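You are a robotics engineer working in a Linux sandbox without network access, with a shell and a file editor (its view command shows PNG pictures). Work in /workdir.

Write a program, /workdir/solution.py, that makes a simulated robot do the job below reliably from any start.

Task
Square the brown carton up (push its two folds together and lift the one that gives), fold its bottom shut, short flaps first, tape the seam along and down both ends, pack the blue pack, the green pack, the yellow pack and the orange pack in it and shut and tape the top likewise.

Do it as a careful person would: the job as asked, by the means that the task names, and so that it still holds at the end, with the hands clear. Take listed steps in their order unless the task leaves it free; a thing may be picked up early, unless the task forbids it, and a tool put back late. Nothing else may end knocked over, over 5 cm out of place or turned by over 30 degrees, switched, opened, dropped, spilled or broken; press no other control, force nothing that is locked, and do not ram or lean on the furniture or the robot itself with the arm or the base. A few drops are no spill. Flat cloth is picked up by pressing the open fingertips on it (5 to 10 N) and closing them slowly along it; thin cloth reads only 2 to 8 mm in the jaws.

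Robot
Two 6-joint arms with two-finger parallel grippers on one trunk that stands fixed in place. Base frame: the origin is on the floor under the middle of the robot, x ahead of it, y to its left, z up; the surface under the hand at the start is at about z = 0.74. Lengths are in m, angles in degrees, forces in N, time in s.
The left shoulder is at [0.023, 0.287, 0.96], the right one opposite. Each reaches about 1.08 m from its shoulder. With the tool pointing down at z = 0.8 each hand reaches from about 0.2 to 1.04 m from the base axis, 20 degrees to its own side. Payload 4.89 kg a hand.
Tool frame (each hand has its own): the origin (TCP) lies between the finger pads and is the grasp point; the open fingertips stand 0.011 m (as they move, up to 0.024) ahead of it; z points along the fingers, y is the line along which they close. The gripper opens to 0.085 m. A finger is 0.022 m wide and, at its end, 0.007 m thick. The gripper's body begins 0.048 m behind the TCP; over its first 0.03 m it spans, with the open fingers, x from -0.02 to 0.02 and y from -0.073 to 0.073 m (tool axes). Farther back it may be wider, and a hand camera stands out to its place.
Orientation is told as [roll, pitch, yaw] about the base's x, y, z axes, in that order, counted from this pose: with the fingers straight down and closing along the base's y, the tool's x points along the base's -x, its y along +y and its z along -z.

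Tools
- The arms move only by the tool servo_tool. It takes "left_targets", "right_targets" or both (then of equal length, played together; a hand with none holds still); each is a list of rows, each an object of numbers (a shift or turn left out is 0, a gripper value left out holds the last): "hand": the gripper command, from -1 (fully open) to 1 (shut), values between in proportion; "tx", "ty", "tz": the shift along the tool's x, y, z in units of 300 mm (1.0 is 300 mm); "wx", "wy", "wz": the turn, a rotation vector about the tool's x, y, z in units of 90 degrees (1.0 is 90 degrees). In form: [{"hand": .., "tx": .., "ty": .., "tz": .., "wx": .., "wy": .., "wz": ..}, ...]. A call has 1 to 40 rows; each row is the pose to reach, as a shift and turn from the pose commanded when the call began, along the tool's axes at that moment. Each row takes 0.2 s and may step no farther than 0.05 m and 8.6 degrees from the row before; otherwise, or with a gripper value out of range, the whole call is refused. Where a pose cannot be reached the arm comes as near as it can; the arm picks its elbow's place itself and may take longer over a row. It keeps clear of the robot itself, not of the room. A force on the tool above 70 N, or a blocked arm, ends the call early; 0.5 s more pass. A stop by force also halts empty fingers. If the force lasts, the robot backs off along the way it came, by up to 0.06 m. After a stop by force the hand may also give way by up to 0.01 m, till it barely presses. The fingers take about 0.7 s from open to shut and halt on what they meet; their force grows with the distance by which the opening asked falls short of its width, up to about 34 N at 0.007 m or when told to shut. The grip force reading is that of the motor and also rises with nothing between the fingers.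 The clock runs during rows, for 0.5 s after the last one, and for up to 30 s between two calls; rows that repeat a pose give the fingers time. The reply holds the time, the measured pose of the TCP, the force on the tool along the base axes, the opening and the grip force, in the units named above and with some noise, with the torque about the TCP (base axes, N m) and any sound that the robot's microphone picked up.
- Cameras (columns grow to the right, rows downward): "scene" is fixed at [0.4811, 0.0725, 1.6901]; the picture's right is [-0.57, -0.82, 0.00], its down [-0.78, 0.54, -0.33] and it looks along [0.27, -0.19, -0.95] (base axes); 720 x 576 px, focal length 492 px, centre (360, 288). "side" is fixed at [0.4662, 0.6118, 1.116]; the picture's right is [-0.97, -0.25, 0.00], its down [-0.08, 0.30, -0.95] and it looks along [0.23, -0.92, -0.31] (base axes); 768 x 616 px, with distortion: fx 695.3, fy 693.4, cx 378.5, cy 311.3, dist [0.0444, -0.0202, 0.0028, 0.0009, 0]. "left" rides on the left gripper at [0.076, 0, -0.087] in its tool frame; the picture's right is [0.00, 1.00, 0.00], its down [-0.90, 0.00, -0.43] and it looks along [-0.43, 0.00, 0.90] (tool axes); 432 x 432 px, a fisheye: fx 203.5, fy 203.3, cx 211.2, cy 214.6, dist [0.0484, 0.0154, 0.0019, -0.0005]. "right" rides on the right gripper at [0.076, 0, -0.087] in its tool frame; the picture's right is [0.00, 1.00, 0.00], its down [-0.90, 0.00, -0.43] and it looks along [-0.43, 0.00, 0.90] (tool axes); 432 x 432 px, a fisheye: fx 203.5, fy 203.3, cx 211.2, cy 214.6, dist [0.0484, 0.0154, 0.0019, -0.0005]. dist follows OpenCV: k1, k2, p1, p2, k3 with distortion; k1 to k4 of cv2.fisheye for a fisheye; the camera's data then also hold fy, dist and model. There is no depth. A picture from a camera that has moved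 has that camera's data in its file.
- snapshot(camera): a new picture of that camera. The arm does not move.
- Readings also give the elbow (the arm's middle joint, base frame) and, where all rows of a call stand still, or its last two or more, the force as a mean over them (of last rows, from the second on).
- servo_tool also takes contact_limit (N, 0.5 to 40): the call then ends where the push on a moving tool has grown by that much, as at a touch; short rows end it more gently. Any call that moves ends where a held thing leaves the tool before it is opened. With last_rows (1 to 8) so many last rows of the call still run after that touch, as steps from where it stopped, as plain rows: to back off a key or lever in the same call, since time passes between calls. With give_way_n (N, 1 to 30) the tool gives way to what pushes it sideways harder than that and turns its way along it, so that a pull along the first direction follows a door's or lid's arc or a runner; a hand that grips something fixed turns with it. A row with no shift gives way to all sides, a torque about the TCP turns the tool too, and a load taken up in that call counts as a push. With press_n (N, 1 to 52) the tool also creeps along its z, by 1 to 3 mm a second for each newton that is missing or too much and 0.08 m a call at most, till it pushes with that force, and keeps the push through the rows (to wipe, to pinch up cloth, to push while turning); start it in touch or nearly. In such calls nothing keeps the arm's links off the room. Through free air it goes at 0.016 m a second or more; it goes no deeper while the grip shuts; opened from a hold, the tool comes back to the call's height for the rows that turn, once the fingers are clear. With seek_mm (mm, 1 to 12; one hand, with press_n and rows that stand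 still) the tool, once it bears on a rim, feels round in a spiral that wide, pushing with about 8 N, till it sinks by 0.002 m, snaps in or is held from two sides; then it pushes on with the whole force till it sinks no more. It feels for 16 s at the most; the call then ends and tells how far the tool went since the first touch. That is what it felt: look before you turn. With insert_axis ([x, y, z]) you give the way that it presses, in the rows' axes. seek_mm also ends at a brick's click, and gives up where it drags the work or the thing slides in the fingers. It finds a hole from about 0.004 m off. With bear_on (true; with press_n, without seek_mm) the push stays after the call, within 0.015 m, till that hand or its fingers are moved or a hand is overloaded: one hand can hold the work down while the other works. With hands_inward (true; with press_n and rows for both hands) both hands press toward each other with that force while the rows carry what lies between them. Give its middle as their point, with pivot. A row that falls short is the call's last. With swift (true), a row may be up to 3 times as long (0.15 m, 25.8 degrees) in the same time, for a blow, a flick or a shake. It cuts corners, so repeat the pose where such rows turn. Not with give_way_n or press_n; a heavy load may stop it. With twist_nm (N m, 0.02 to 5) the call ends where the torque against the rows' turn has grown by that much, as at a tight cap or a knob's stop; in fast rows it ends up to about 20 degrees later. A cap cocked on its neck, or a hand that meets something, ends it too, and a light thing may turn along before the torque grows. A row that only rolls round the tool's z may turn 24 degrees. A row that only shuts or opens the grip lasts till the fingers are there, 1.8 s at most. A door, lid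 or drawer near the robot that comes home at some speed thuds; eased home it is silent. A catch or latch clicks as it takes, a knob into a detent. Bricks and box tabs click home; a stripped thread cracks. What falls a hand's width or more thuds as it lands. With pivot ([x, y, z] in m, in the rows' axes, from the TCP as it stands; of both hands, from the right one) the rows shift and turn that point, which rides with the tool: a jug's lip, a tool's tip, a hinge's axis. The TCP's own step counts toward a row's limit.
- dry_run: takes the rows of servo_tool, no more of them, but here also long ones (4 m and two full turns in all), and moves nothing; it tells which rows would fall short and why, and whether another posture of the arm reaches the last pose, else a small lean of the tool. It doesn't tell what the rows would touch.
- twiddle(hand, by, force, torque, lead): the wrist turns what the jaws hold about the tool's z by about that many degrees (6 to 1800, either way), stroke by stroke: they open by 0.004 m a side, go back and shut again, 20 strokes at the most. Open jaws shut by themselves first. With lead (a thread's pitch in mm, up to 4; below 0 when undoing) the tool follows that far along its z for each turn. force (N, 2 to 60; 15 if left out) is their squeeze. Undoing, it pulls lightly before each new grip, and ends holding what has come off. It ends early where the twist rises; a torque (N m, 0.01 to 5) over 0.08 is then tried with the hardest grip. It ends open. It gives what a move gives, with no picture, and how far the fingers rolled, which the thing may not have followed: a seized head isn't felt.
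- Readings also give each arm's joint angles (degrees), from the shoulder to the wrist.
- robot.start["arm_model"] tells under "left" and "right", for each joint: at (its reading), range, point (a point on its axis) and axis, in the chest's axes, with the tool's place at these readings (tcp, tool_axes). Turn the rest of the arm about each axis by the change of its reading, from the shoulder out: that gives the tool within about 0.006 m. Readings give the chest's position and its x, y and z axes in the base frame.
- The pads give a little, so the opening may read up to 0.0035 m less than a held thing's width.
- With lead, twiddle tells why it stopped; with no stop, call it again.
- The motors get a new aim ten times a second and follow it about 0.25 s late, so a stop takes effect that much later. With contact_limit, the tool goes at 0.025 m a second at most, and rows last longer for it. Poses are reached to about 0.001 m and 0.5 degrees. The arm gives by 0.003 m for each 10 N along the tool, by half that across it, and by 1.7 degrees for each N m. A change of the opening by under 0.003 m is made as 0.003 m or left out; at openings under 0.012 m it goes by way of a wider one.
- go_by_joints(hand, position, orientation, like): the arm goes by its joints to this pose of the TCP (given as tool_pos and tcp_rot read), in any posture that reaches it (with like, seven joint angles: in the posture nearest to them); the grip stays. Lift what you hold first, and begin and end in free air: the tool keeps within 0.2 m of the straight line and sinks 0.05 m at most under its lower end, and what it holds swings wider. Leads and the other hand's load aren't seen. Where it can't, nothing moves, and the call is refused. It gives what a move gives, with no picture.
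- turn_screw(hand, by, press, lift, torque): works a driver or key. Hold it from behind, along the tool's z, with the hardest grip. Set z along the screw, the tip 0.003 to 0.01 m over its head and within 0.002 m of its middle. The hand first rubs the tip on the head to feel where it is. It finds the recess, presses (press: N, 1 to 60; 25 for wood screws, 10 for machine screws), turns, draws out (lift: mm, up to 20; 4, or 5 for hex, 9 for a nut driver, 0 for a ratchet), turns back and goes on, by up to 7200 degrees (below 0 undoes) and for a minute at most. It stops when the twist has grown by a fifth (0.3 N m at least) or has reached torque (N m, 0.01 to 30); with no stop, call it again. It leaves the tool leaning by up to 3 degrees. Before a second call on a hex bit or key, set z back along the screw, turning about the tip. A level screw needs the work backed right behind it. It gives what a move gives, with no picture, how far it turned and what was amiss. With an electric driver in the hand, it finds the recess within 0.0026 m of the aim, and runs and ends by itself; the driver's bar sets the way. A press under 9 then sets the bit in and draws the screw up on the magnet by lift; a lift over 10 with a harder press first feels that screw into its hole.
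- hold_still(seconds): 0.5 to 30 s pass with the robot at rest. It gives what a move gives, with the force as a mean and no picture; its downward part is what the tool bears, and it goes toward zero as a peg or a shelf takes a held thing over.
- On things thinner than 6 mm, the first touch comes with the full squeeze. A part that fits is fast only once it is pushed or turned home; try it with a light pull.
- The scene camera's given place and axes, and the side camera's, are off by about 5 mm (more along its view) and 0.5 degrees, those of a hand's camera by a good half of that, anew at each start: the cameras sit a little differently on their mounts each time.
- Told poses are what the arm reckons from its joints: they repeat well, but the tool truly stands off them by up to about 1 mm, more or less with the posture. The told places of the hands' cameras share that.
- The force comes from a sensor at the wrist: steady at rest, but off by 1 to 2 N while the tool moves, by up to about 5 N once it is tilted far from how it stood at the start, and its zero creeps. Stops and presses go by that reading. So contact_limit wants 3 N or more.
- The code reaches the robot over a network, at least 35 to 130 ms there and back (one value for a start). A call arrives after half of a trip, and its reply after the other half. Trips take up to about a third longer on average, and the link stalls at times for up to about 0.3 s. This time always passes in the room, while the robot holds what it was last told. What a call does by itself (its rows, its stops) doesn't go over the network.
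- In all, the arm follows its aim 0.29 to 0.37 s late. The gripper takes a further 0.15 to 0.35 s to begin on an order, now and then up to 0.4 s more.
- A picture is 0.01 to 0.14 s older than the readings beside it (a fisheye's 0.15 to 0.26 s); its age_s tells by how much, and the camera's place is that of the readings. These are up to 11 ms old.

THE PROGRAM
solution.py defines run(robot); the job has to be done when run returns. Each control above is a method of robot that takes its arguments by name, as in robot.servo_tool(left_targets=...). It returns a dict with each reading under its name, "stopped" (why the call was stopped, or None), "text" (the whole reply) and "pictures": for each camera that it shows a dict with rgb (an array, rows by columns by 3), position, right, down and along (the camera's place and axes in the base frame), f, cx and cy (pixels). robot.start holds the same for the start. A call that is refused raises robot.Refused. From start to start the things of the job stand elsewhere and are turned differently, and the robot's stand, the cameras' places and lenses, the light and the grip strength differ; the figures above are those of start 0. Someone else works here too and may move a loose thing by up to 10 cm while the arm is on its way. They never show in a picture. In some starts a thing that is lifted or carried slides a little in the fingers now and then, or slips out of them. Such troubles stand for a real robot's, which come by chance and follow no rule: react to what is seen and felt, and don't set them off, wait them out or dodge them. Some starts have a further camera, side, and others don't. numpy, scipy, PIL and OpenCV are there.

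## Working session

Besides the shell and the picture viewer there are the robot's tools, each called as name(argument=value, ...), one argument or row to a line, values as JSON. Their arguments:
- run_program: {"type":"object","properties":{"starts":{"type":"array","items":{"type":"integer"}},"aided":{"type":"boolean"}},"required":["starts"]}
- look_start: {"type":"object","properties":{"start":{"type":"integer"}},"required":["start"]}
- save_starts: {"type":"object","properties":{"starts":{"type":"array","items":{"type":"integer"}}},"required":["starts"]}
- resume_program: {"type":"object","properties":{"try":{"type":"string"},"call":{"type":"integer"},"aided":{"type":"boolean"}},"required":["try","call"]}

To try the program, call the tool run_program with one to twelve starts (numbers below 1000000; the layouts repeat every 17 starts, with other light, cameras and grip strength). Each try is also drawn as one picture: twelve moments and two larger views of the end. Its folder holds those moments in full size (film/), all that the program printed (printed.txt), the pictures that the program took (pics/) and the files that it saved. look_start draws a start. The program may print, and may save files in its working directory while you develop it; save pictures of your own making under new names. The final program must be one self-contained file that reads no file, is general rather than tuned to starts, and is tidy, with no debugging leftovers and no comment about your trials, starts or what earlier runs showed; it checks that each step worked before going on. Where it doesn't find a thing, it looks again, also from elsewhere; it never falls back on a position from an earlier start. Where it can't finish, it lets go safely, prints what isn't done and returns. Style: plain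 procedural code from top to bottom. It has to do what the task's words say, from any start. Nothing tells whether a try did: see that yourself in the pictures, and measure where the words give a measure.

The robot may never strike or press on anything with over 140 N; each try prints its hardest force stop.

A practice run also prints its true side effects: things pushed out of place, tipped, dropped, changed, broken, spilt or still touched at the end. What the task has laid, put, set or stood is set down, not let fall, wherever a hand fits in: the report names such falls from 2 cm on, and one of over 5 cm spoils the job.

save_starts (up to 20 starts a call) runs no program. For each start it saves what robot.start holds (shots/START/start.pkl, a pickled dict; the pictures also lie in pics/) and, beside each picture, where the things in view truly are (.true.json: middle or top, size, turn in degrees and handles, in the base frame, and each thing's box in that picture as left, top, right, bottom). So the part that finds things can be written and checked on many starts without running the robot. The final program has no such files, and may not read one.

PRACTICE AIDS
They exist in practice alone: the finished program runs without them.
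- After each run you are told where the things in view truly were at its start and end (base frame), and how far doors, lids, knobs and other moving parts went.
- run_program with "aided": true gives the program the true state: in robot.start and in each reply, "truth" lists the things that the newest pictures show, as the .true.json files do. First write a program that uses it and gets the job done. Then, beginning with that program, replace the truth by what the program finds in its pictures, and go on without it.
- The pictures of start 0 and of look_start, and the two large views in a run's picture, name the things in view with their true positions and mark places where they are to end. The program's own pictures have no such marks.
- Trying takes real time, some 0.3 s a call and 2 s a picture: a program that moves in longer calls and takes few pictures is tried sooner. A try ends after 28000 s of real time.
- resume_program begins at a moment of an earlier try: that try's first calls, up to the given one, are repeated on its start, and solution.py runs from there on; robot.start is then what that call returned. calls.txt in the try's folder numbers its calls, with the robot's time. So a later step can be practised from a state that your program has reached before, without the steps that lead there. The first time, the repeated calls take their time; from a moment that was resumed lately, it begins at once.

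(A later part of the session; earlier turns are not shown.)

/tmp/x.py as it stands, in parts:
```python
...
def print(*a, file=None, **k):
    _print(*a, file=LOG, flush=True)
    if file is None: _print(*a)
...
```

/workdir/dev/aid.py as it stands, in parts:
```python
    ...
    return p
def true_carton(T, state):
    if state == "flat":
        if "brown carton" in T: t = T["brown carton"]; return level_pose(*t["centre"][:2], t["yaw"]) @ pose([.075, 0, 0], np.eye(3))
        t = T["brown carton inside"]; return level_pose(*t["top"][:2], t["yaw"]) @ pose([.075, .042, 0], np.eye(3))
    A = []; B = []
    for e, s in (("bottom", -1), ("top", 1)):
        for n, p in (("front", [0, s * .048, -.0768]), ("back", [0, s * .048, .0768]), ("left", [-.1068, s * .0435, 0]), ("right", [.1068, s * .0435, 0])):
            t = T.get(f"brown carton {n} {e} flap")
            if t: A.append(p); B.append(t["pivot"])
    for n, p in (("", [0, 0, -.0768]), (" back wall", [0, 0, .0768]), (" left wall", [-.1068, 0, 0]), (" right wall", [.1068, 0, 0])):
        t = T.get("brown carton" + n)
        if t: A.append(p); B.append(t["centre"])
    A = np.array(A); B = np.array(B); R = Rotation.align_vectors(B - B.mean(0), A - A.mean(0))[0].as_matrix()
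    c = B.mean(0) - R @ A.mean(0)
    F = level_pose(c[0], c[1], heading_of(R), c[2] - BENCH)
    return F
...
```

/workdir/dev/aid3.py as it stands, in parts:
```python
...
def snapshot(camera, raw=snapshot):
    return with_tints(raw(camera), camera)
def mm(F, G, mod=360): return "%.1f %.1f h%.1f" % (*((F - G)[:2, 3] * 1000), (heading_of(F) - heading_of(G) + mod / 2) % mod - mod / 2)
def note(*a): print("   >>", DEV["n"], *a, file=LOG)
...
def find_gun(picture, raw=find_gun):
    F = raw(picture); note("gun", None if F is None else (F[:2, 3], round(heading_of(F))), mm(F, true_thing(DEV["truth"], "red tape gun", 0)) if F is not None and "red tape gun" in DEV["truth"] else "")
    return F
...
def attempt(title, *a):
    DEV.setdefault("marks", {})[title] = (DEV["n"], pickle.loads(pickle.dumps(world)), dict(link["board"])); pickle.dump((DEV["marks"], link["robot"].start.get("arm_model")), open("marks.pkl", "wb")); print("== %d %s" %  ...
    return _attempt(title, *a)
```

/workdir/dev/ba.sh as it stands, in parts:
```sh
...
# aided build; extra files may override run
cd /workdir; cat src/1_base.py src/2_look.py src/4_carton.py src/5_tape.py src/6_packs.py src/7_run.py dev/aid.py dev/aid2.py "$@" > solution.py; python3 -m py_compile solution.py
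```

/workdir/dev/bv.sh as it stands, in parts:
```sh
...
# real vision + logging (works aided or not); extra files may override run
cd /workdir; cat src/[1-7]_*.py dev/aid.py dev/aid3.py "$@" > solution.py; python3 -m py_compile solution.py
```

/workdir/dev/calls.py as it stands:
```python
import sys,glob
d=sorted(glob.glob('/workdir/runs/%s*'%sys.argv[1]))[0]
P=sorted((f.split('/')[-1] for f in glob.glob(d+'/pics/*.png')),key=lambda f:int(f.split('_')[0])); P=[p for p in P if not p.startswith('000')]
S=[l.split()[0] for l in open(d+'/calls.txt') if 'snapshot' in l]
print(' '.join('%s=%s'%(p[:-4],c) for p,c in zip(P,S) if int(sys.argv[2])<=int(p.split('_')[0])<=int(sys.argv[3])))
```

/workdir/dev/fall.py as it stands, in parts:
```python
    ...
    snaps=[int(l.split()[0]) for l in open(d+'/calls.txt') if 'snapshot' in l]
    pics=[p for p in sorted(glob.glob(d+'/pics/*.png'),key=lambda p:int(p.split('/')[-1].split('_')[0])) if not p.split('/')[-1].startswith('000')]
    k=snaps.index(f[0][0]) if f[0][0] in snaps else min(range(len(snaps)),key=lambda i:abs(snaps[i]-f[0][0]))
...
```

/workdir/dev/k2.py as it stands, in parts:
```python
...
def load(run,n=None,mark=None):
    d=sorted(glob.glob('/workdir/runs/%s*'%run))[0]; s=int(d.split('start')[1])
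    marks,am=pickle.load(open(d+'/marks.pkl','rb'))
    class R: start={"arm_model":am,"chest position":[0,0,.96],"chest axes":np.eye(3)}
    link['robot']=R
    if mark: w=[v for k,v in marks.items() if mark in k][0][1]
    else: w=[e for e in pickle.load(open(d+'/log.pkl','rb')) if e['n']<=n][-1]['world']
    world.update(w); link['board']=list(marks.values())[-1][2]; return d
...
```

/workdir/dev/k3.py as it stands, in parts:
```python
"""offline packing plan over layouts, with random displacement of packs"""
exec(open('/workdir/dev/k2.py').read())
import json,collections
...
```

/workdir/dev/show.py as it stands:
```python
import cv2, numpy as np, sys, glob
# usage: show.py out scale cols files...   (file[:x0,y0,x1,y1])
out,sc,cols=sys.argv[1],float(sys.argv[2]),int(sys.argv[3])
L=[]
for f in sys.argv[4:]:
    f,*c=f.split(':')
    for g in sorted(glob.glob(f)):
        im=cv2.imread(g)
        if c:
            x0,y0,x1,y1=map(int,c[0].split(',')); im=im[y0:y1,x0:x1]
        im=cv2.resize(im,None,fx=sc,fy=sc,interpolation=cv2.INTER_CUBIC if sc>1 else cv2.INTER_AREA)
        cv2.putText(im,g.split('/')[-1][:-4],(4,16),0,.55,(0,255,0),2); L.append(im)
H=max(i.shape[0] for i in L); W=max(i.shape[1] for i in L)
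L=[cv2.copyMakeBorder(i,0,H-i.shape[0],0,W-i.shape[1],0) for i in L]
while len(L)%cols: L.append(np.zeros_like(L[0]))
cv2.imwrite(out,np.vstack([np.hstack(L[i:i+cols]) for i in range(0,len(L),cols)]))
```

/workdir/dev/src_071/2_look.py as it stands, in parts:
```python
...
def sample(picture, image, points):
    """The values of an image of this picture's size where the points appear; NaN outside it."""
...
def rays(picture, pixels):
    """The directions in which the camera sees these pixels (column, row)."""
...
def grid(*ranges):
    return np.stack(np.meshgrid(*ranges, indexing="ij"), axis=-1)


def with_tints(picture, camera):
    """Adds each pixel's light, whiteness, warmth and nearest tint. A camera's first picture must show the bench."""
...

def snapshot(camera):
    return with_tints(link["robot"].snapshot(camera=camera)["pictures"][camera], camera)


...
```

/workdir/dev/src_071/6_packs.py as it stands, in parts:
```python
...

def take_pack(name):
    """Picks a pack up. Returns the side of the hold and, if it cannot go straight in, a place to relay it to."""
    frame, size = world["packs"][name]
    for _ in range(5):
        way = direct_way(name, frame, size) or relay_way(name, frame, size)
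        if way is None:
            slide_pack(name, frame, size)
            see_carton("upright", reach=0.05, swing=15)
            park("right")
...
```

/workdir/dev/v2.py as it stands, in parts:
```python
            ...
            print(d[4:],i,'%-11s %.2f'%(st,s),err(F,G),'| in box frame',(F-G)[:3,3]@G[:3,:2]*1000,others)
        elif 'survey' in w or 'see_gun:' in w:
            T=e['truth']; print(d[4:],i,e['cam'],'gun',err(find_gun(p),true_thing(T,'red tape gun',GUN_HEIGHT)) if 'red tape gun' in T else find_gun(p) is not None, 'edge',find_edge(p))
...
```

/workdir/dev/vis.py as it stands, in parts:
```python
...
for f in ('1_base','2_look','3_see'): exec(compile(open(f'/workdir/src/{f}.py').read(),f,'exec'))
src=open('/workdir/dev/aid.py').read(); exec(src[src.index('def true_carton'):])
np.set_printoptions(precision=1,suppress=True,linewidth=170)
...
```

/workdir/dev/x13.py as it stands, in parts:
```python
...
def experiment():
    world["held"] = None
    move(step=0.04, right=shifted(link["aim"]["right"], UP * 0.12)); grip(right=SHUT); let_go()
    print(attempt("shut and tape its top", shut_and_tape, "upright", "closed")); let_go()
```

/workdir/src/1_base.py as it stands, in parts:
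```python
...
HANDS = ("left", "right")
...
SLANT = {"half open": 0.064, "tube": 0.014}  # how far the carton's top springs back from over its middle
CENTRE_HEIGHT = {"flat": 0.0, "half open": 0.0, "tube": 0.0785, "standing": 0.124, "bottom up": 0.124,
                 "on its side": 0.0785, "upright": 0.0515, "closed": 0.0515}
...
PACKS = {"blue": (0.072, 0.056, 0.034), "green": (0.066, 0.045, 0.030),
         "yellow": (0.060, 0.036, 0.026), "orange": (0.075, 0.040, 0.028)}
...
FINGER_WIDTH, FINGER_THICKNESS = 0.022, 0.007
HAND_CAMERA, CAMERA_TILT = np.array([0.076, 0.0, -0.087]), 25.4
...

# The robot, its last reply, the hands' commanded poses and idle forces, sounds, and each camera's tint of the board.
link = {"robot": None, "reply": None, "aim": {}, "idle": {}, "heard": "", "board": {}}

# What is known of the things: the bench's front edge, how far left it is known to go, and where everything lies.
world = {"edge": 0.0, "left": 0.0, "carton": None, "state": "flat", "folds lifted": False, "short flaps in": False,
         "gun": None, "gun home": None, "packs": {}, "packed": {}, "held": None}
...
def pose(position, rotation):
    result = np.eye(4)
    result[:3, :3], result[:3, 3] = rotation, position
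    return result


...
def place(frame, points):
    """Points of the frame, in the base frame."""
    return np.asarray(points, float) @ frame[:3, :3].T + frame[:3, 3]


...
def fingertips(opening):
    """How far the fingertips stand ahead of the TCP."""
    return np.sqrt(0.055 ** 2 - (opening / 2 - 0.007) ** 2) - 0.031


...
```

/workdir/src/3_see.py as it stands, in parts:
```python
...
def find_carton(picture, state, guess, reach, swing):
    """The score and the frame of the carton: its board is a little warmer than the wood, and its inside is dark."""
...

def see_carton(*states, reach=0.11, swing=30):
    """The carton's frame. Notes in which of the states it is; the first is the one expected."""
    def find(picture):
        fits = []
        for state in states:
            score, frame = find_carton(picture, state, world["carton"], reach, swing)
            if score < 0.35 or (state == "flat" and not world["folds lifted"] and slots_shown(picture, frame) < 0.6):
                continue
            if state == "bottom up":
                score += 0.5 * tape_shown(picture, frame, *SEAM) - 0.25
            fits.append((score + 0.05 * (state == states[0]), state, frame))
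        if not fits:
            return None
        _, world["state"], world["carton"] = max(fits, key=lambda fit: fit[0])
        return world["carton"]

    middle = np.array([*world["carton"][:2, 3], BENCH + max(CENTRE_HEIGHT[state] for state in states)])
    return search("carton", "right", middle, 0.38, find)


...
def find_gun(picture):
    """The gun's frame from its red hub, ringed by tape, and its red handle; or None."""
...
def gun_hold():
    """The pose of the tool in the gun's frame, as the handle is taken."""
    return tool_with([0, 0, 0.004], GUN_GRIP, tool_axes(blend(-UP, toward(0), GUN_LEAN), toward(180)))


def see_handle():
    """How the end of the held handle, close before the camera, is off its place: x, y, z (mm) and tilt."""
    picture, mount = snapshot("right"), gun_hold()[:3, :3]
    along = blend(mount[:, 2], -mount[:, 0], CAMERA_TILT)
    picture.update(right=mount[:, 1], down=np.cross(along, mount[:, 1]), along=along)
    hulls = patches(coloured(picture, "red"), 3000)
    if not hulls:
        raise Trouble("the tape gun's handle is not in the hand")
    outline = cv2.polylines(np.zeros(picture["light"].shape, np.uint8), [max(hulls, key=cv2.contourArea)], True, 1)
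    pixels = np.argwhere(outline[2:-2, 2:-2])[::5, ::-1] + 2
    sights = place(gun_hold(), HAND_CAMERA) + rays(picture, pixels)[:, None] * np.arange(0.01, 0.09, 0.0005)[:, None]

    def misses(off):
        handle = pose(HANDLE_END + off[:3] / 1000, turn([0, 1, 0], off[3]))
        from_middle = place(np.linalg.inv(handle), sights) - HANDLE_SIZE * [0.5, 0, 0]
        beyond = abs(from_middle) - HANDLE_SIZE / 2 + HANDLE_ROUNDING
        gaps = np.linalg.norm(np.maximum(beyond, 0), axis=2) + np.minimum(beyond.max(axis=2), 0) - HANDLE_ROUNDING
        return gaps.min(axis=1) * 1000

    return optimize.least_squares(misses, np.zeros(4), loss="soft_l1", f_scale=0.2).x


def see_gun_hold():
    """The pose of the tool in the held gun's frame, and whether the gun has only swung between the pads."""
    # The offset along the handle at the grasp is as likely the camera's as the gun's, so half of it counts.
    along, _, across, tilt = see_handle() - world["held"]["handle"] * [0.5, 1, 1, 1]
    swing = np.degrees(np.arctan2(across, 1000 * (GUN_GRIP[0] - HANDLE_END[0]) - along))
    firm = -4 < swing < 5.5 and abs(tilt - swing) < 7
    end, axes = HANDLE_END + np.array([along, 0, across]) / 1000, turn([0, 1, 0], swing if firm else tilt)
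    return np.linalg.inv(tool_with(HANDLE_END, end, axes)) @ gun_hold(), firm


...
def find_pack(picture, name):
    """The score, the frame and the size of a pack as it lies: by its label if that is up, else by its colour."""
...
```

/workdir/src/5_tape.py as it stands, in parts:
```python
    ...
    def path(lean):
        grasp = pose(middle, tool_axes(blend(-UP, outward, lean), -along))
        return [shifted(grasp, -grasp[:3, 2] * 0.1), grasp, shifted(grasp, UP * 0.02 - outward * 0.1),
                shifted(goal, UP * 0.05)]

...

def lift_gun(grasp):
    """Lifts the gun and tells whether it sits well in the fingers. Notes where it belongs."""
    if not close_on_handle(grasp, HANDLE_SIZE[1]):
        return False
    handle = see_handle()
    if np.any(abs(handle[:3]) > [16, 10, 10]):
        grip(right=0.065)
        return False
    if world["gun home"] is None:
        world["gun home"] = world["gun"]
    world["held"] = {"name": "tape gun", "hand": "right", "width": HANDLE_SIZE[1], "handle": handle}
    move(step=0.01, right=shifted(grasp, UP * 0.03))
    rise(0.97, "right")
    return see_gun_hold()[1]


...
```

View /tmp/a.png

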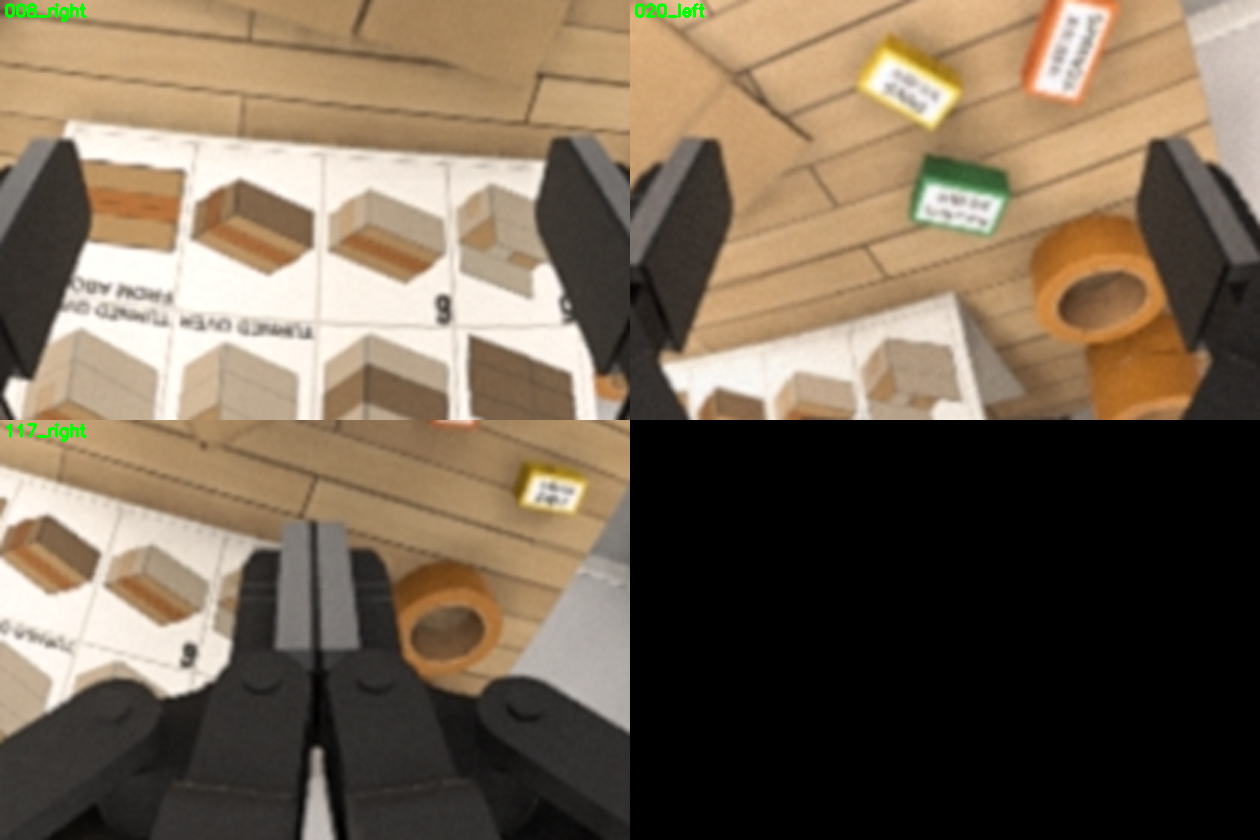

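```bash
cd /workdir; cat dev/k2.py; cat > dev/cal.py <<'EOF'
import glob, json, re, sys, time, pickle, os
import numpy as np, cv2
src = "".join(open(f).read() for f in sorted(glob.glob('/workdir/src/[1-7]_*.py')))
exec(src)
np.set_printoptions(precision=1, suppress=True, linewidth=170)
def raw(f):
    p = json.load(open(f[:-4] + '.json')); p['rgb'] = cv2.imread(f)[..., ::-1]; return p
def tool_of(p):
    r, d, a = (np.array(p[k]) for k in ('right', 'down', 'along'))
    c, s = np.cos(np.radians(CAMERA_TILT)), np.sin(np.radians(CAMERA_TILT))
    R = np.column_stack([-s * a - c * d, r, c * a - s * d])
    return pose(np.array(p['position']) - R @ HAND_CAMERA, R)
def offset(picture, tool, opening=0.085):
    half, tip = FINGER_WIDTH / 2, fingertips(opening)
    corners = np.array([[half, FINGER_THICKNESS, 0], [half, 0, 0], [-half, 0, 0], [-half, 0, -0.025]]) + [0, opening / 2, tip]
    points = np.linspace(corners[:-1], corners[1:], 12)[1:-1]
    normals = np.cross(np.diff(corners, axis=0), points - HAND_CAMERA)
    normals /= np.linalg.norm(normals, axis=2, keepdims=True)
    points, normals = (np.concatenate([part, part * [1, -1, 1]]).reshape(-1, 3) for part in (points, normals))
    grey, best = picture["rgb"].mean(axis=2), np.zeros(3)
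    for step, count in ((0.002, 10), (0.001, 4), (0.0005, 4), (0.00025, 4)):
        offsets = best + grid(*[np.arange(-count, count + 1) * step] * 3).reshape(-1, 1, 3)
        outside, inside = (sample(picture, grey, place(tool, points + side * max(step, 0.0007) * normals - offsets)) for side in (SG, -SG))
        scores = ((outside - inside) / (outside + 40)).mean(axis=1) if MODE else (outside - inside).mean(axis=1) / 100
        best = offsets[np.argmax(scores), 0]
    return scores.max(), best
SG, MODE = -1, 0
if __name__ == '__main__':
    for r in sys.argv[1:]:
        for d in sorted(glob.glob('/workdir/runs/%s*' % r)):
            o = []
            for f in sorted(glob.glob(d + '/pics/0[0-2]*_*t.png')):
                p = raw(f); t = time.time(); s, b = offset(p, tool_of(p)); o.append('%s %.2f %s' % (f.split('/')[-1][1:5], s, b * 1000))
            print(d[-8:], *sorted(o, key=lambda x: x[3]), sep=' | ')
    print(time.time() - t)
EOF
python3 dev/cal.py 082 058_start112 081_start14[3-6]; sed -i 's/^SG, MODE = -1/SG, MODE = 1/' dev/cal.py;  python3 dev/cal.py 082
```

```text
import sys,pickle,glob,re,time; sys.path.insert(0,'/workdir/dev')
for f in ('1_base','2_look','3_see','4_carton','5_tape','6_packs'): exec(compile(open(f'/workdir/src/{f}.py').read(),f,'exec'))
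np.set_printoptions(precision=3,suppress=True,linewidth=150)
def load(run,n=None,mark=None):
    d=sorted(glob.glob('/workdir/runs/%s*'%run))[0]; s=int(d.split('start')[1])
    marks,am=pickle.load(open(d+'/marks.pkl','rb'))
    class R: start={"arm_model":am,"chest position":[0,0,.96],"chest axes":np.eye(3)}
    link['robot']=R
    if mark: w=[v for k,v in marks.items() if mark in k][0][1]
    else: w=[e for e in pickle.load(open(d+'/log.pkl','rb')) if e['n']<=n][-1]['world']
    world.update(w); link['board']=list(marks.values())[-1][2]; return d
import json
def pic(f):
    p=json.load(open(f[:-4]+'.json')); p['rgb']=cv2.imread(f)[...,::-1].copy()
    for k in ('position','right','down','along'): p[k]=np.array(p[k])
    cam=f[:-4].split('_')[-1]; return with_tints(p,cam)
start147 | 00_l 0.69 [-0.5  1.2  1.2] | 20_l 0.54 [0.2 1.8 0.5] | 22_l 0.80 [-0.5  1.2  1.5] | 00_r 0.52 [-8.2 -1.8 12. ] | 08_r 0.76 [-8.2 -1.8 12. ] | 11_r 0.69 [-6.5 -1.5 12.2] | 13_r 0.61 [-8.5 -1.8 11.8] | 16_r 0.53 [-6.8 -1.5 12.8] | 26_r 0.74 [-6.5 -1.2 12.5]
start112 | 00_l 0.67 [0.8 3.5 0.8] | 23_l 0.54 [1.  4.  0.5] | 25_l 0.65 [0.8 3.8 0.8] | 00_r 0.64 [-3.3 -2.5 10.5] | 08_r 0.59 [-3.3 -2.5 10.8] | 11_r 0.68 [-2.5 -2.5 11.8] | 13_r 0.66 [-3.3 -2.5 10.5] | 16_r 0.65 [-3.3 -2.5 11. ] | 18_r 0.55 [-3.3 -2.5 10.5] | 29_r 0.57 [-3.5 -2.5 10.2]
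start143 | 00_l 0.81 [-3.3  1.2  8.8] | 14_l 0.49 [-3.   1.5  8.5] | 16_l 0.65 [-3.3  1.5  8.8] | 00_r 0.55 [-1.  -0.2  7. ] | 04_r 0.75 [ 0.5 -0.2  8. ] | 06_r 0.98 [ 0.2 -0.2  8.5] | 09_r 0.76 [ 0.5 -0.2  8. ] | 20_r 0.91 [ 0.5 -0.2  8. ]
start144 | 00_l 0.56 [0. 0. 3.] | 18_l 0.49 [-1.   0.2  2.3] | 20_l 0.59 [0.  0.2 2.8] | 00_r 0.61 [ 0.2  1.8 -1.2] | 06_r 0.63 [-0.8  1.8 -2. ] | 09_r 0.65 [-0.2  1.8 -1.5] | 11_r 0.81 [ 0.2  1.8 -1. ] | 14_r 0.49 [ 0.2  1.8 -1. ] | 24_r 0.83 [ 0.5  2.  -1.2]
start145 | 00_l 0.76 [ 0.5 -1.5 -1.2] | 17_l 0.64 [ 1. -1. -2.] | 20_l 0.66 [ 0.8 -1.2 -1.5] | 00_r 0.64 [ 1.  -0.8 -2. ] | 08_r 0.73 [ 1.2 -0.8 -2. ] | 11_r 0.68 [ 1.  -0.8 -2. ] | 13_r 0.59 [ 0.8 -0.5 -2.3] | 24_r 0.68 [ 1.  -0.8 -2. ]
start146 | 00_l 0.53 [0.2 2.3 3.3] | 18_l 0.54 [2.  2.5 5. ] | 20_l 0.56 [2.  2.5 5. ] | 00_r 0.61 [ 4.2  0.  -1. ] | 04_r 0.66 [ 4.2  0.  -1. ] | 06_r 0.66 [4.  0.2 0. ] | 08_r 0.71 [ 2.8  0.2 -2.5] | 11_r 0.55 [ 4.2  0.5 -0.5] | 13_r 0.59 [ 4.5  0.  -1. ] | 24_r 0.68 [ 4.  -0.2 -0.5]
0.3319094181060791
start147 | 00_l 0.31 [-10.5  22.    2. ] | 20_l 0.24 [-13.  -17.2   5.8] | 22_l 0.21 [19.8 18.8 15.5] | 00_r 0.26 [-18.8  17.8  17. ] | 08_r 0.22 [19.  -5.2 12.8] | 11_r 0.30 [-5. 18. 10.] | 13_r 0.25 [-14.5 -15.2  22.5] | 16_r 0.30 [-23.   14.2  19.8] | 26_r 0.21 [-13.8  11.5  12.2]
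0.26001572608947754
```

```bash
cd /workdir; cp -r src dev/src_081; python3 - <<'EOF'
import re
p='src/1_base.py'; s=open(p).read()
s=s.replace('''# The robot, its last reply, the hands' commanded poses and idle forces, sounds, and each camera's tint of the board.
link = {"robot": None, "reply": None, "aim": {}, "idle": {}, "heard": "", "board": {}}
''','''# The robot, its last reply, the hands' commanded poses and idle forces, sounds, each camera's tint of the board, and
# how far each hand's camera sits off its told place (tool axes).
link = {"robot": None, "reply": None, "aim": {}, "idle": {}, "heard": "", "board": {}, "mount": {}}
''')
open(p,'w').write(s)
p='src/2_look.py'; s=open(p).read()
s=s.replace('''def snapshot(camera):
    return with_tints(link["robot"].snapshot(camera=camera)["pictures"][camera], camera)
''','''def find_mount(picture, hand):
    """The score and the offset of a hand's camera, from the outline of the open finger pads, dark before the bench."""
    opening, half = reading(hand, "finger_gap"), FINGER_WIDTH / 2
    corners = np.array([[half, FINGER_THICKNESS, 0], [half, 0, 0], [-half, 0, 0], [-half, 0, -0.025]])
    points = np.linspace(corners[:-1], corners[1:], 12)[1:-1] + [0, opening / 2, fingertips(opening)]
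    normals = np.cross(points - HAND_CAMERA, np.diff(corners, axis=0))
    normals /= np.linalg.norm(normals, axis=2, keepdims=True)
    points, normals = (np.reshape([part, part * [1, -1, 1]], (-1, 3)) for part in (points, normals))
    grey, best = picture["rgb"].mean(axis=2), np.zeros(3)
    for step, count in ((0.002, 12), (0.001, 4), (0.0005, 4), (0.00025, 4)):
        offsets = best + grid(*[np.arange(-count, count + 1) * step] * 3).reshape(-1, 1, 3)
        outside, inside = (sample(picture, grey, place(tool_pose(hand), points + aside * normals - offsets))
                           for aside in np.array([1, -1]) * max(step, 0.0007))
        scores = ((outside - inside) / (outside + 40)).mean(axis=1)
        best = offsets[np.argmax(scores), 0]
    return scores.max(), best


def on_mount(picture, hand):
    """The picture of a hand's camera with the place where that camera really sits."""
    if hand not in link["mount"] and reading(hand, "finger_gap") > 0.05:
        score, offset = find_mount(picture, hand)
        if score > 0.2:
            link["mount"][hand] = offset
    return {**picture, "position": picture["position"] + tool_pose(hand)[:3, :3] @ link["mount"].get(hand, np.zeros(3))}


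def snapshot(camera):
    picture = link["robot"].snapshot(camera=camera)["pictures"][camera]
    return with_tints(on_mount(picture, camera) if camera in HANDS else picture, camera)
''')
open(p,'w').write(s)
p='src/3_see.py'; s=open(p).read()
s=s.replace('''    sights = place(gun_hold(), HAND_CAMERA) + rays(picture, pixels)[:, None] * np.arange(0.01, 0.09, 0.0005)[:, None]
''','''    eye = place(gun_hold(), HAND_CAMERA + link["mount"].get("right", 0))
    sights = eye + rays(picture, pixels)[:, None] * np.arange(0.01, 0.09, 0.0005)[:, None]
''')
open(p,'w').write(s)
p='dev/aid3.py'; s=open(p).read()
s=s.replace('''    return with_tints(raw(camera), camera)
''','''    p = raw(camera); had = camera in link["mount"]; p = on_mount(p, camera) if camera in HANDS else p
    if not had and camera in link["mount"]: note("mount", camera, link["mount"][camera] * 1000)
    return with_tints(p, camera)
''').replace('dict(link["board"]));','dict(link["board"]), dict(link["mount"]));')
open(p,'w').write(s)
EOF
cat > dev/cal2.py <<'EOF'
import sys; sys.path.insert(0,'/workdir/dev')
import glob,pickle,json,os
exec(open('/workdir/dev/k2.py').read())
a=open('/workdir/dev/aid.py').read(); exec(a[a.index('def true_carton'):a.index('def say')])
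np.set_printoptions(precision=1,suppress=True,linewidth=170)
cur={}
def tool_pose(h): return cur['tool'][h]
def reading(h,n): return cur['gap'][h]
def raw(f):
    p=json.load(open(f[:-4]+'.json')); p['rgb']=cv2.imread(f)[...,::-1].copy()
    for k in ('position','right','down','along'): p[k]=np.array(p[k])
    return p
def one(d):
    global cur, snapshot
    L=pickle.load(open(d+'/log.pkl','rb')); P=[f for f in sorted(glob.glob(d+'/pics/*.png'),key=lambda f:int(f.split('/')[-1].split('_')[0])) if '/000_' not in f]
    if len(L)!=len(P) or not L[0]['truth'] or 'gap' not in L[0] or 'survey' not in L[0]['where']: return None
    link['board']={}; link['mount']={}; out={'gun':[],'carton':[],'handle':[],'pack':[]}; sc=[]; lifted=False
    for e,f in zip(L,P):
        cur=e; world.update(e['world']); cam=e['cam']; T=e['truth']; w=e['where']
        if cam not in HANDS: continue
        p0=raw(f)
        if cam not in link['mount']: sc.append(find_mount(p0,cam)[0])
        first = cam not in link['board']
        p0=with_tints(p0,cam); p1=on_mount(p0,cam)
        if 'see_gun:' in w and 'red tape gun' in T and len(out['gun'])<3:
            F=[find_gun(p) for p in (p0,p1)]
            if all(x is not None for x in F): out['gun'].append([(x[:2,3]-T['red tape gun']['centre'][:2])*1000 for x in F])
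        if 'see_carton' in w and 'shut_and_tape' in w and len(out['carton'])<2:
            st='bottom up' if world['carton'][2,3]>.85 else 'closed'
            try: G=true_carton(T,st)
            except Exception: continue
            if not world['short flaps in']: continue
            out['carton'].append([(find_carton(p,st,G,.02,5)[1]-G)[:2,3]*1000 for p in (p0,p1)])
        if 'lift_gun' in w and 'see_gun_hold' not in w and 'red tape gun' in T:
            t=place(gun_hold(),place(np.linalg.inv(e['tool']['right']),T['red tape gun']['centre']))*1000; r=[]
            M=link['mount']
            for m in ({},M):
                link['mount']=m; snapshot=lambda c: dict(p0); r.append(see_handle()[:3]-t*[1,0,0])
            out['handle'].append(r)
        if 'take_pack' in w and 'search' not in w:
            for n in PACKS:
                if n+' pack' in T and n not in world['packed']:
                    F=[find_pack(p,n) for p in (p0,p1)]
                    if all(x[0]>.7 for x in F): out['pack'].append([(x[1][:2,3]-T[n+' pack']['centre'][:2])*1000 for x in F]); break
    return d.split('/')[-1],np.array(sc),{k:v*1000 for k,v in link['mount'].items()},out
if __name__=='__main__':
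    from multiprocessing import Pool
    D=[d for a in sys.argv[1:] for d in sorted(glob.glob('/workdir/runs/%s*'%a)) if os.path.exists(d+'/log.pkl')]
    R=[r for r in Pool(4).map(one,D) if r]
    for n,sc,m,o in R: print(n,sc.round(2).tolist(),m.get('right'),*['%s %s>%s'%(k,*np.mean(v,axis=0)) for k,v in o.items() if v and k in('carton','handle')])
    for k in ('gun','carton','handle','pack'):
        A=np.array([x for r in R for x in r[3][k]]); print(k,len(A),'mean',*A.mean(0),'sd',*A.std(0),'max',*abs(A).max(0))
EOF
nproc; time python3 dev/cal2.py 04[3-9] 05 06 07 08 2>&1 | tail -50
```

```text
2
043_start16 [0.31, 0.29] [ 4.2  1.2 -0.8]
046_start17 [0.35, 0.26] [-2.5  1.5  2.3]
046_start19 [0.29, 0.25] [ 1.2  3.8 -0.8]
046_start20 [0.33, 0.31] [ 1.   2.5 -2. ]
046_start23 [0.37, 0.35] [-2.3 -1.5  0.2]
046_start24 [0.27, 0.23] [-2.3  1.2 -0.8]
046_start33 [0.33, 0.27] [-0.8  1.8  5. ]
047_start18 [0.4, 0.32] [2.3 1.2 1.5]
047_start21 [0.31, 0.3] [-2.5  0.  -0.8]
047_start26 [0.31, 0.32] [1.2 3.5 3.8]
047_start27 [0.34, 0.33] [-3.8  1.5 -2. ]
047_start29 [0.35, 0.28] [2.  0.2 1.2]
047_start32 [0.31, 0.23] [ 2.8 -1.5 -7.5]
050_start108 [0.36, 0.36] [-4.5  1.8  0.2]
050_start112 [0.34, 0.3] [-3.3 -2.8 10.2]
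050_start115 [0.3, 0.27] [ 2.3 -0.2 -0.2]
058_start109 [0.36, 0.26] [ 1.   2.5 -0.8]
058_start112 [0.33, 0.3] [-3.  -2.8 10.2]
058_start115 [0.3, 0.27] [2.3 0.  0. ]
058_start24 [0.26, 0.23] [-3.   1.8 -1.2]
060_start120 [0.35, 0.3] [-3.3  0.2  0.5]
062_start1 [0.36, 0.24] [ 1.2  0.8 -5.8]
062_start10 [0.35, 0.33] [ 2.  0. -1.]
062_start120 [0.35, 0.3] [-3.5  0.   0. ]
062_start13 [0.31, 0.3] [ 1.5 -0.5  5.2]
062_start18 [0.41, 0.32] [2.  0.8 1.5]
062_start7 [0.32, 0.23] [ 0.5  1.5 -1.8]
067_start16 [0.31, 0.29] [ 4.5  1.2 -1. ]
067_start27 [0.33, 0.33] [-3.8  1.8 -2.3]
067_start4 [0.31, 0.26] [-1.5  0.   6. ]
072_start0 [0.33, 0.27] [-2.  3.  0.]
072_start1 [0.35, 0.24] [ 1.2  0.2 -5.8]
072_start12 [0.33, 0.33] [-2.3  1.   2. ]
072_start14 [0.32, 0.31] [-0.5 -1.   0. ]
072_start3 [0.42, 0.38] [-1.5 -0.5  2. ]
072_start5 [0.36, 0.26] [-2.  1.  0.]
072_start7 [0.3, 0.24] [ 0.8  1.  -2.3]
072_start9 [0.34, 0.28] [0.2 0.5 3.3]
079_start12 [0.34, 0.32] [-3.3  0.8  0.8]
079_start13 [0.32, 0.3] [ 1.  -0.2  5.5]
079_start16 [0.3, 0.28] [ 4.   1.  -0.8]
079_start2 [0.29, 0.32] [2.5 1.2 0.8]
079_start5 [0.33, 0.26] [-2.   1.2  0. ]
079_start8 [0.36, 0.29] [ 3.8  0.2 -1. ]
082_start147 [0.35, 0.31] [-8. -1. 11.]
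Traceback (most recent call last):
  File "/workdir/dev/cal2.py", line 52, in <module>
    A=np.array([x for r in R for x in r[3][k]]); print(k,len(A),'mean',*A.mean(0),'sd',*A.std(0),'max',*abs(A).max(0))
                                                 ~~~~~^^^^^^^^^^^^^^^^^^^^^^^^^^^^^^^^^^^^^^^^^^^^^^^^^^^^^^^^^^^^^^^^
TypeError: Value after * must be an iterable, not numpy.float64
real	6m0.589s
user	11m23.223s
sys	0m15.030s
```

```bash
cd /workdir; python3 - <<'EOF'
import pickle,re,collections
L=pickle.load(open('runs/058_start24/log.pkl','rb'))
print(collections.Counter(re.sub(r':\d+','',e['where']) for e in L))
print([(e['n'],e['world']['state'],e['world']['short flaps in']) for e in L if 'look_at' in e['where']])
EOF
```

```text
Counter({'snapshot look_at search': 44, 'snapshot see_handle see_handle': 42, 'snapshot take_pack pack_one': 7, 'snapshot look_at check_tape': 4, 'snapshot look_at survey': 1})
[(5, 'flat', False), (7, 'flat', False), (9, 'flat', False), (12, 'flat', False), (14, 'flat', False), (17, 'flat', False), (19, 'flat', False), (22, 'flat', False), (24, 'flat', False), (27, 'flat', False), (41, 'flat', False), (54, 'tube', False), (63, 'tube', False), (64, 'standing', False), (73, 'standing', False), (105, 'standing', True), (107, 'bottom up', True), (189, 'bottom up', True), (191, 'bottom up', True), (193, 'bottom up', True), (196, 'bottom up', True), (199, 'bottom up', False), (209, 'bottom up', False), (218, 'bottom up', False), (220, 'on its side', False), (229, 'on its side', False), (231, 'upright', False), (240, 'upright', False), (243, 'upright', False), (262, 'upright', False), (265, 'upright', False), (284, 'upright', False), (303, 'upright', False), (306, 'upright', False), (325, 'upright', False), (344, 'upright', False), (347, 'upright',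 False), (358, 'upright', False), (369, 'upright', False), (372, 'upright', False), (391, 'upright', False), (410, 'upright', False), (413, 'upright', False), (449, 'upright', True), (451, 'closed', True), (531, 'closed', True), (533, 'closed', True), (535, 'closed', True), (538, 'closed', True)]
```

```bash
cd /workdir; python3 - <<'EOF'
s=open('dev/cal2.py').read()
a=s.index("    for e,f in zip(L,P):"); b=s.index("    return d.split")
s=s[:a]+'''    prev=None
    for e,f in zip(L,P):
        cur=e; world.update(e['world']); cam=e['cam']; T=e['truth']; w=e['where']; pv=prev; prev=e
        if cam not in HANDS: continue
        first=cam not in link['mount']
        isgun=cam=='right' and world['gun'] is not None and 'search' in w and np.linalg.norm((place(e['tool']['right'],HAND_CAMERA)-world['gun'][:3,3])[:2])<.06 and 'red tape gun' in T and len(out['gun'])<2
        iscar=cam=='right' and 'search' in w and world['short flaps in'] and world['state'] in ('standing','upright')
        ishan='see_handle' in w and world['held'] is None and 'red tape gun' in T
        ispack='take_pack' in w and len(out['pack'])<2
        if not(first or isgun or iscar or ishan or ispack): continue
        p0=with_tints(raw(f),cam); p1=on_mount(p0,cam)
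        if isgun:
            F=[find_gun(p) for p in (p0,p1)]
            if all(x is not None for x in F): out['gun'].append([(x[:2,3]-T['red tape gun']['centre'][:2])*1000 for x in F])
        if iscar:
            st='bottom up' if world['state']=='standing' else 'closed'
            try: G=true_carton(T,st)
            except Exception: continue
            out['carton'].append([(find_carton(p,st,G,.02,5)[1]-G)[:2,3]*1000 for p in (p0,p1)])
        if ishan:
            t=place(gun_hold(),place(np.linalg.inv(e['tool']['right']),T['red tape gun']['centre']))*1000; r=[]
            M=link['mount']
            for m in ({},M):
                link['mount']=m; snapshot=lambda c: dict(p0); r.append(see_handle()[:3]-t*[1,0,0])
            out['handle'].append(r)
        if ispack:
            n=min((n for n in PACKS if n+' pack' in T),key=lambda n:np.linalg.norm(e['tool'][cam][:3,3]-T[n+' pack']['centre']))
            F=[find_pack(p,n) for p in (p0,p1)]
            if all(x[0]>.7 for x in F): out['pack'].append([(x[1][:2,3]-T[n+' pack']['centre'][:2])*1000 for x in F])
'''+s[b:]
s=s.replace("Pool(4)","Pool(2)").replace("n,sc.round(2).tolist(),","n,")
open('dev/cal2.py','w').write(s)
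EOF
export OMP_NUM_THREADS=1 OPENBLAS_NUM_THREADS=1; time python3 dev/cal2.py 046 047 058 072 079_start[128] 079_start1[236] 082 2>&1 | tail -50
```

```text
046_start17 [-2.5  1.5  2.3] carton [ 0.4 -3.4]>[ 2.1 -1.1] handle [-3.3 -1.8  0.8]>[ 0.  -0.3  0.9]
046_start19 [ 1.2  3.8 -0.8] carton [-1.5 -3.9]>[-4.  -1.3] handle [ 0.8 -3.5  0.5]>[-0.6  0.3  0.1]
046_start20 [ 1.   2.5 -2. ] carton [ 3.6 -1.9]>[ 2.3 -0.5] handle [ 2.5 -2.1  1.3]>[0.4 0.4 2. ]
046_start23 [-2.3 -1.5  0.2] carton [-5.8 -0.2]>[-3.1 -0.4] handle [-1.7  2.5 -1.8]>[ 0.1  1.  -0.4]
046_start24 [-2.3  1.2 -0.8] carton [-2.3 -2.1]>[-0.8  0. ] handle [-1.1 -1.7 -0.3]>[-0.  -0.4  1.8]
046_start33 [-0.8  1.8  5. ] carton [-0.6 -2.4]>[-0.7 -0.4] handle [-3.4 -1.6  3.6]>[0.6 0.2 0.6]
047_start18 [2.3 1.2 1.5] carton [ 1.4 -2.4]>[-1.1 -1.5] handle [ 0.3 -0.7  3.2]>[-0.3  0.6  0.6]
047_start21 [-2.5  0.  -0.8] carton [-2.3 -1.5]>[-0.  -0.4] handle [-2.4  0.2  0.4]>[-1.2  0.2  2.7]
047_start26 [1.2 3.5 3.8] carton [ 0.2 -4. ]>[-2.6 -0. ] handle [-0.2 -3.5  4.3]>[1.6 0.  0.8]
047_start27 [-3.8  1.5 -2. ] carton [-6.2  0.6]>[-1.5  1.3] handle [-0.4 -1.  -2.7]>[0.8 0.5 1.4]
047_start29 [2.  0.2 1.2] carton [-3.   1.9]>[-4.5  1.1] handle [ 1.3 -0.7  4.3]>[ 0.8 -0.4  2. ]
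047_start32 [ 2.8 -1.5 -7.5] carton [0.4 4.1]>[ 0.6 -0.2] handle [ 6.4  1.9 -1.2]>[-0.8  0.4  2.2]
058_start109 [ 1.   2.5 -0.8] carton [ 0.9 -1. ]>[-0.   0.6] handle [ 1.2 -2.7  0.5]>[ 0.  -0.2  0.3]
058_start112 [-3.  -2.8 10.2] carton [-4.6  2.9]>[-1.4  0.9] handle [-9.4  3.6  6. ]>[-0.   0.8  0.9]
058_start115 [2.3 0.  0. ] carton [ 1.6 -0.1]>[ 0.  -1.1] handle [ 1.4 -0.1  1.2]>[-0.2 -0.1 -0.4]
058_start24 [-3.   1.8 -1.2] carton [-2.8 -2.1]>[-0.6  0. ] handle [-0.6 -1.1  0.4]>[0.6 0.6 3.4]
072_start0 [-2.  3.  0.] carton [-0.  -2.3]>[1. 1.] handle [-1.4 -3.   1.5]>[-0.   0.   2.9]
072_start1 [ 1.2  0.2 -5.8] carton [-1.5 -0.8]>[-0.7 -1.5] handle [ 3.6  0.2 -2.7]>[-1.3  0.4  0.5]
072_start12 [-2.3  1.   2. ] carton [-3.  0.]>[-0.7  1. ] handle [-2.   0.8  0.8]>[1.  1.8 1. ]
072_start14 [-0.5 -1.   0. ] carton [ 0.3 -2. ]>[ 1.  -2.3] handle [-0.4  1.9 -0.4]>[-0.1  0.9 -0. ]
072_start3 [-1.5 -0.5  2. ] carton [-3.  -1.5]>[-1.5 -1.5] handle [-3.   1.6  0.9]>[-0.6  1.1  0.5]
072_start5 [-2.  1.  0.] carton [ 0.  -2.3]>[ 1.8 -0. ] handle [-1.2  0.5  0.5]>[0.2 1.5 2. ]
072_start7 [ 0.8  1.  -2.3] carton [-3.  0.]>[-3.7  0.8] handle [ 1.6 -0.4 -0.1]>[-0.6  0.6  0.9]
072_start9 [0.2 0.5 3.3] carton [ 0.2 -3.3]>[-1.3 -1.8] handle [-3.2 -0.2  0.9]>[-1.1  0.3 -1.6]
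079_start12 [-3.3  0.8  0.8] carton [-5.   3.5]>[-2.1  4.9] handle [-2.3  0.7  1. ]>[0.6 1.4 2.8]
079_start13 [ 1.  -0.2  5.5] carton [-0.8 -2.4]>[-2.4 -2.4] handle [-3.5  1.   6.2]>[-0.3  0.8  1.6]
079_start16 [ 4.   1.  -0.8] carton [ 4.1 -1.1]>[ 0.2 -2. ] handle [ 3.  -2.4  1.9]>[-0.4 -1.4 -0.4]
079_start2 [2.5 1.2 0.8] carton [ 2.  -0.7]>[-0.8 -0.7] handle [-0.1 -1.9  1.3]>[-1.3 -0.7 -1. ]
079_start8 [ 3.8  0.2 -1. ] carton [ 2.7 -0.4]>[-0.4 -1.9] handle [2.9 0.4 2. ]>[-0.5  0.7  0. ]
079_start12 [-3.3  0.8  0.8] carton [-5.   3.5]>[-2.1  4.9] handle [-2.3  0.7  1. ]>[0.6 1.4 2.8]
079_start13 [ 1.  -0.2  5.5] carton [-0.8 -2.4]>[-2.4 -2.4] handle [-3.5  1.   6.2]>[-0.3  0.8  1.6]
079_start16 [ 4.   1.  -0.8] carton [ 4.1 -1.1]>[ 0.2 -2. ] handle [ 3.  -2.4  1.9]>[-0.4 -1.4 -0.4]
082_start147 [-8. -1. 11.] carton [-10.5  -1.5]>[-0.  -1.5] handle [-13.9   2.2   3.6]>[-0.4  1.2  1.5]
gun 49 mean [-0.6 -2.7] [-0.8 -2.1] sd [2.3 2.4] [1.4 1.4] max [5.3 8.5] [3.8 5.5]
carton 56 mean [-1.1 -0.8] [-1.  -0.3] sd [3.4 2.5] [2.  2.1] max [10.5  7. ] [7.5 8. ]
handle 67 mean [-1.6 -0.3  1.7] [-0.1  0.3  1. ] sd [4.8 1.9 2.3] [0.7 0.8 1.2] max [14.2  3.6  6.3] [2.1 2.  3.9]
pack 46 mean [-0.   0.2] [-0.1  0.4] sd [2.5 2.8] [2.  1.4] max [6.2 4.9] [4.4 3.5]
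real	1m9.565s
user	2m8.600s
sys	0m4.445s
```

```bash
cd /workdir; cat runs/081_start146/printed.txt; ls runs/081_start146/pics/*.png | sed 's/.*\///' | sort -n | tail -62 | tr '\n' ' '
```

```text
Trying to shut and tape its bottom: the tape does not follow the roller.
Trying to pack the blue pack: the blue pack has slipped out of the fingers.
Trying to pack the blue pack: the blue pack has slipped out of the fingers.
Trying to shut and tape its top: the tape gun has slipped out of the fingers.
Trying to shut and tape its top: the tape gun is not to be seen.
Trying to shut and tape its top: the tape gun is not to be seen.
Trying to shut and tape its top: a pose is out of reach.
Trying to shut and tape its top: the tape gun is not to be seen.
Trying to shut and tape its top: the tape gun is not to be seen.
Trying to put the tape gun back: a pose is out of reach.
Trying to put the tape gun back: the tape gun is not to be seen.
Trying to put the tape gun back: the tape gun is not to be seen.
Trying to put the tape gun back: the tape gun is not to be seen.
Trying to put the tape gun back: the tape gun is not to be seen.
Trying to put the tape gun back: the tape gun is not to be seen.
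Not done: shut and tape its top; put the tape gun back.
697_right.png 709_right.png 742_right.png 744_right.png 746_right.png 748_right.png 750_right.png 752_right.png 754_right.png 756_scene.png 758_right.png 760_right.png 762_right.png 768_right.png 796_right.png 799_right.png 801_right.png 803_right.png 805_right.png 807_right.png 809_right.png 811_scene.png 813_right.png 815_right.png 817_right.png 823_right.png 825_right.png 827_scene.png 829_right.png 831_right.png 833_right.png 835_right.png 844_right.png 846_right.png 848_scene.png 850_right.png 852_right.png 854_right.png 859_right.png 861_right.png 863_scene.png 865_right.png 867_right.png 869_right.png 874_right.png 876_right.png 878_scene.png 880_right.png 882_right.png 884_right.png 889_right.png 891_right.png 893_scene.png 895_right.png 897_right.png 899_right.png 904_right.png 906_right.png 908_scene.png 910_right.png 912_right.png 914_right.png 
```

View /workdir/runs/081_start146/film.png

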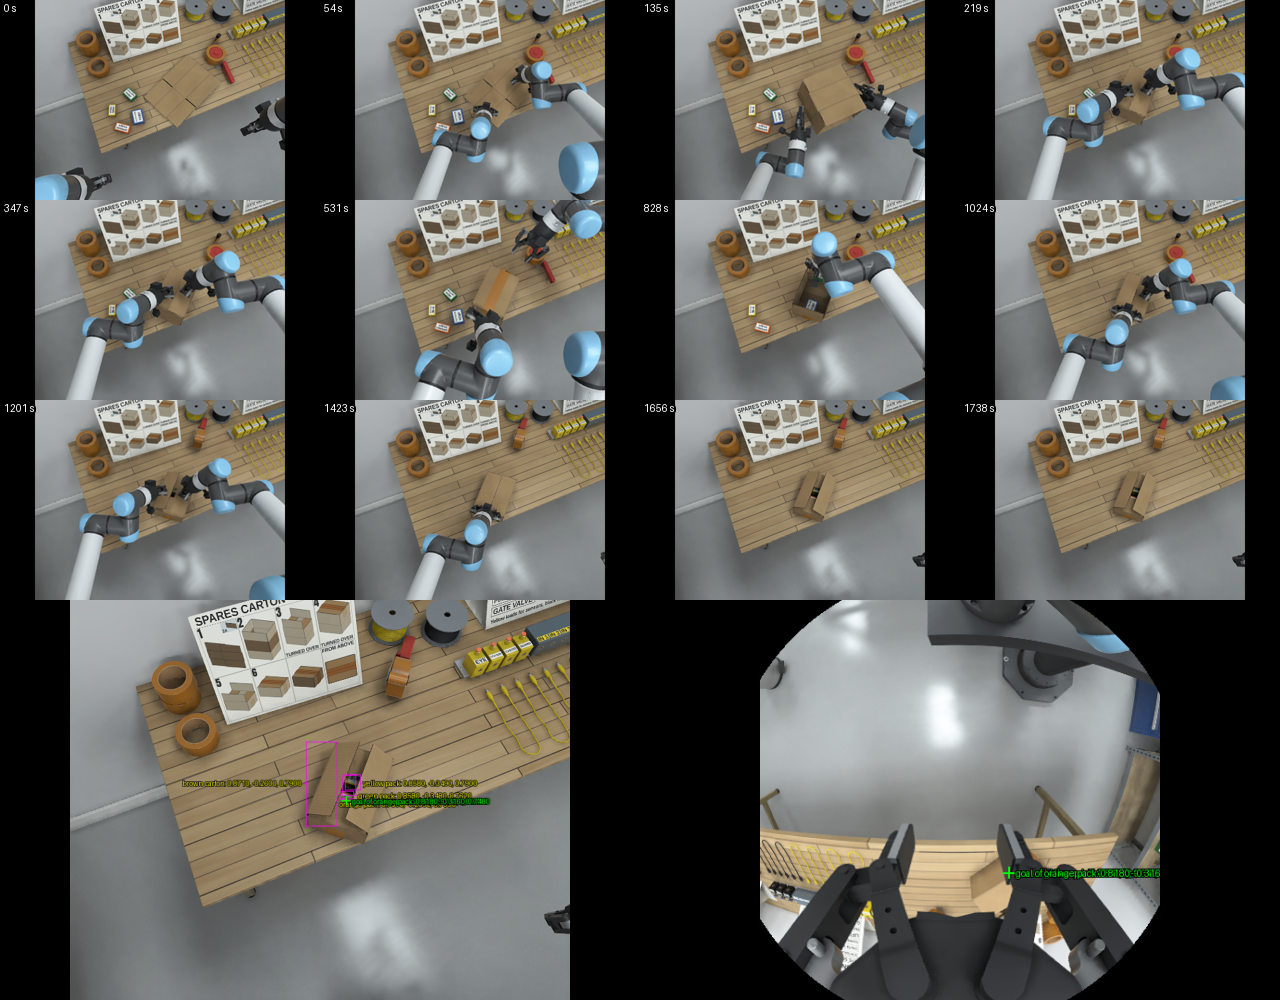

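```bash
cd /workdir; ls runs/081_start146/pics/*.png | sed 's/.*\///' | sort -n | tail -75 | head -16 | tr '\n' ' '; python3 dev/calls.py 081_start146 640 770; cd runs/081_start146/pics; L=$(ls *.png | sort -n | tail -65 | head -3); python3 /workdir/dev/show.py /tmp/a.png 0.9 3 $L 744_right.png 746_right.png 750_right.png
```

```text
638_right.png 640_right.png 642_right.png 644_right.png 646_right.png 648_right.png 650_scene.png 652_right.png 654_right.png 656_right.png 662_right.png 693_right.png 695_right.png 697_right.png 709_right.png 742_right.png 640_right=581 642_right=583 644_right=585 646_right=587 648_right=589 650_scene=591 652_right=593 654_right=595 656_right=597 662_right=603 693_right=633 695_right=635 697_right=637 709_right=649 742_right=681 744_right=683 746_right=685 748_right=687 750_right=689 752_right=691 754_right=693 756_scene=695 758_right=697 760_right=699 762_right=701 768_right=707
```

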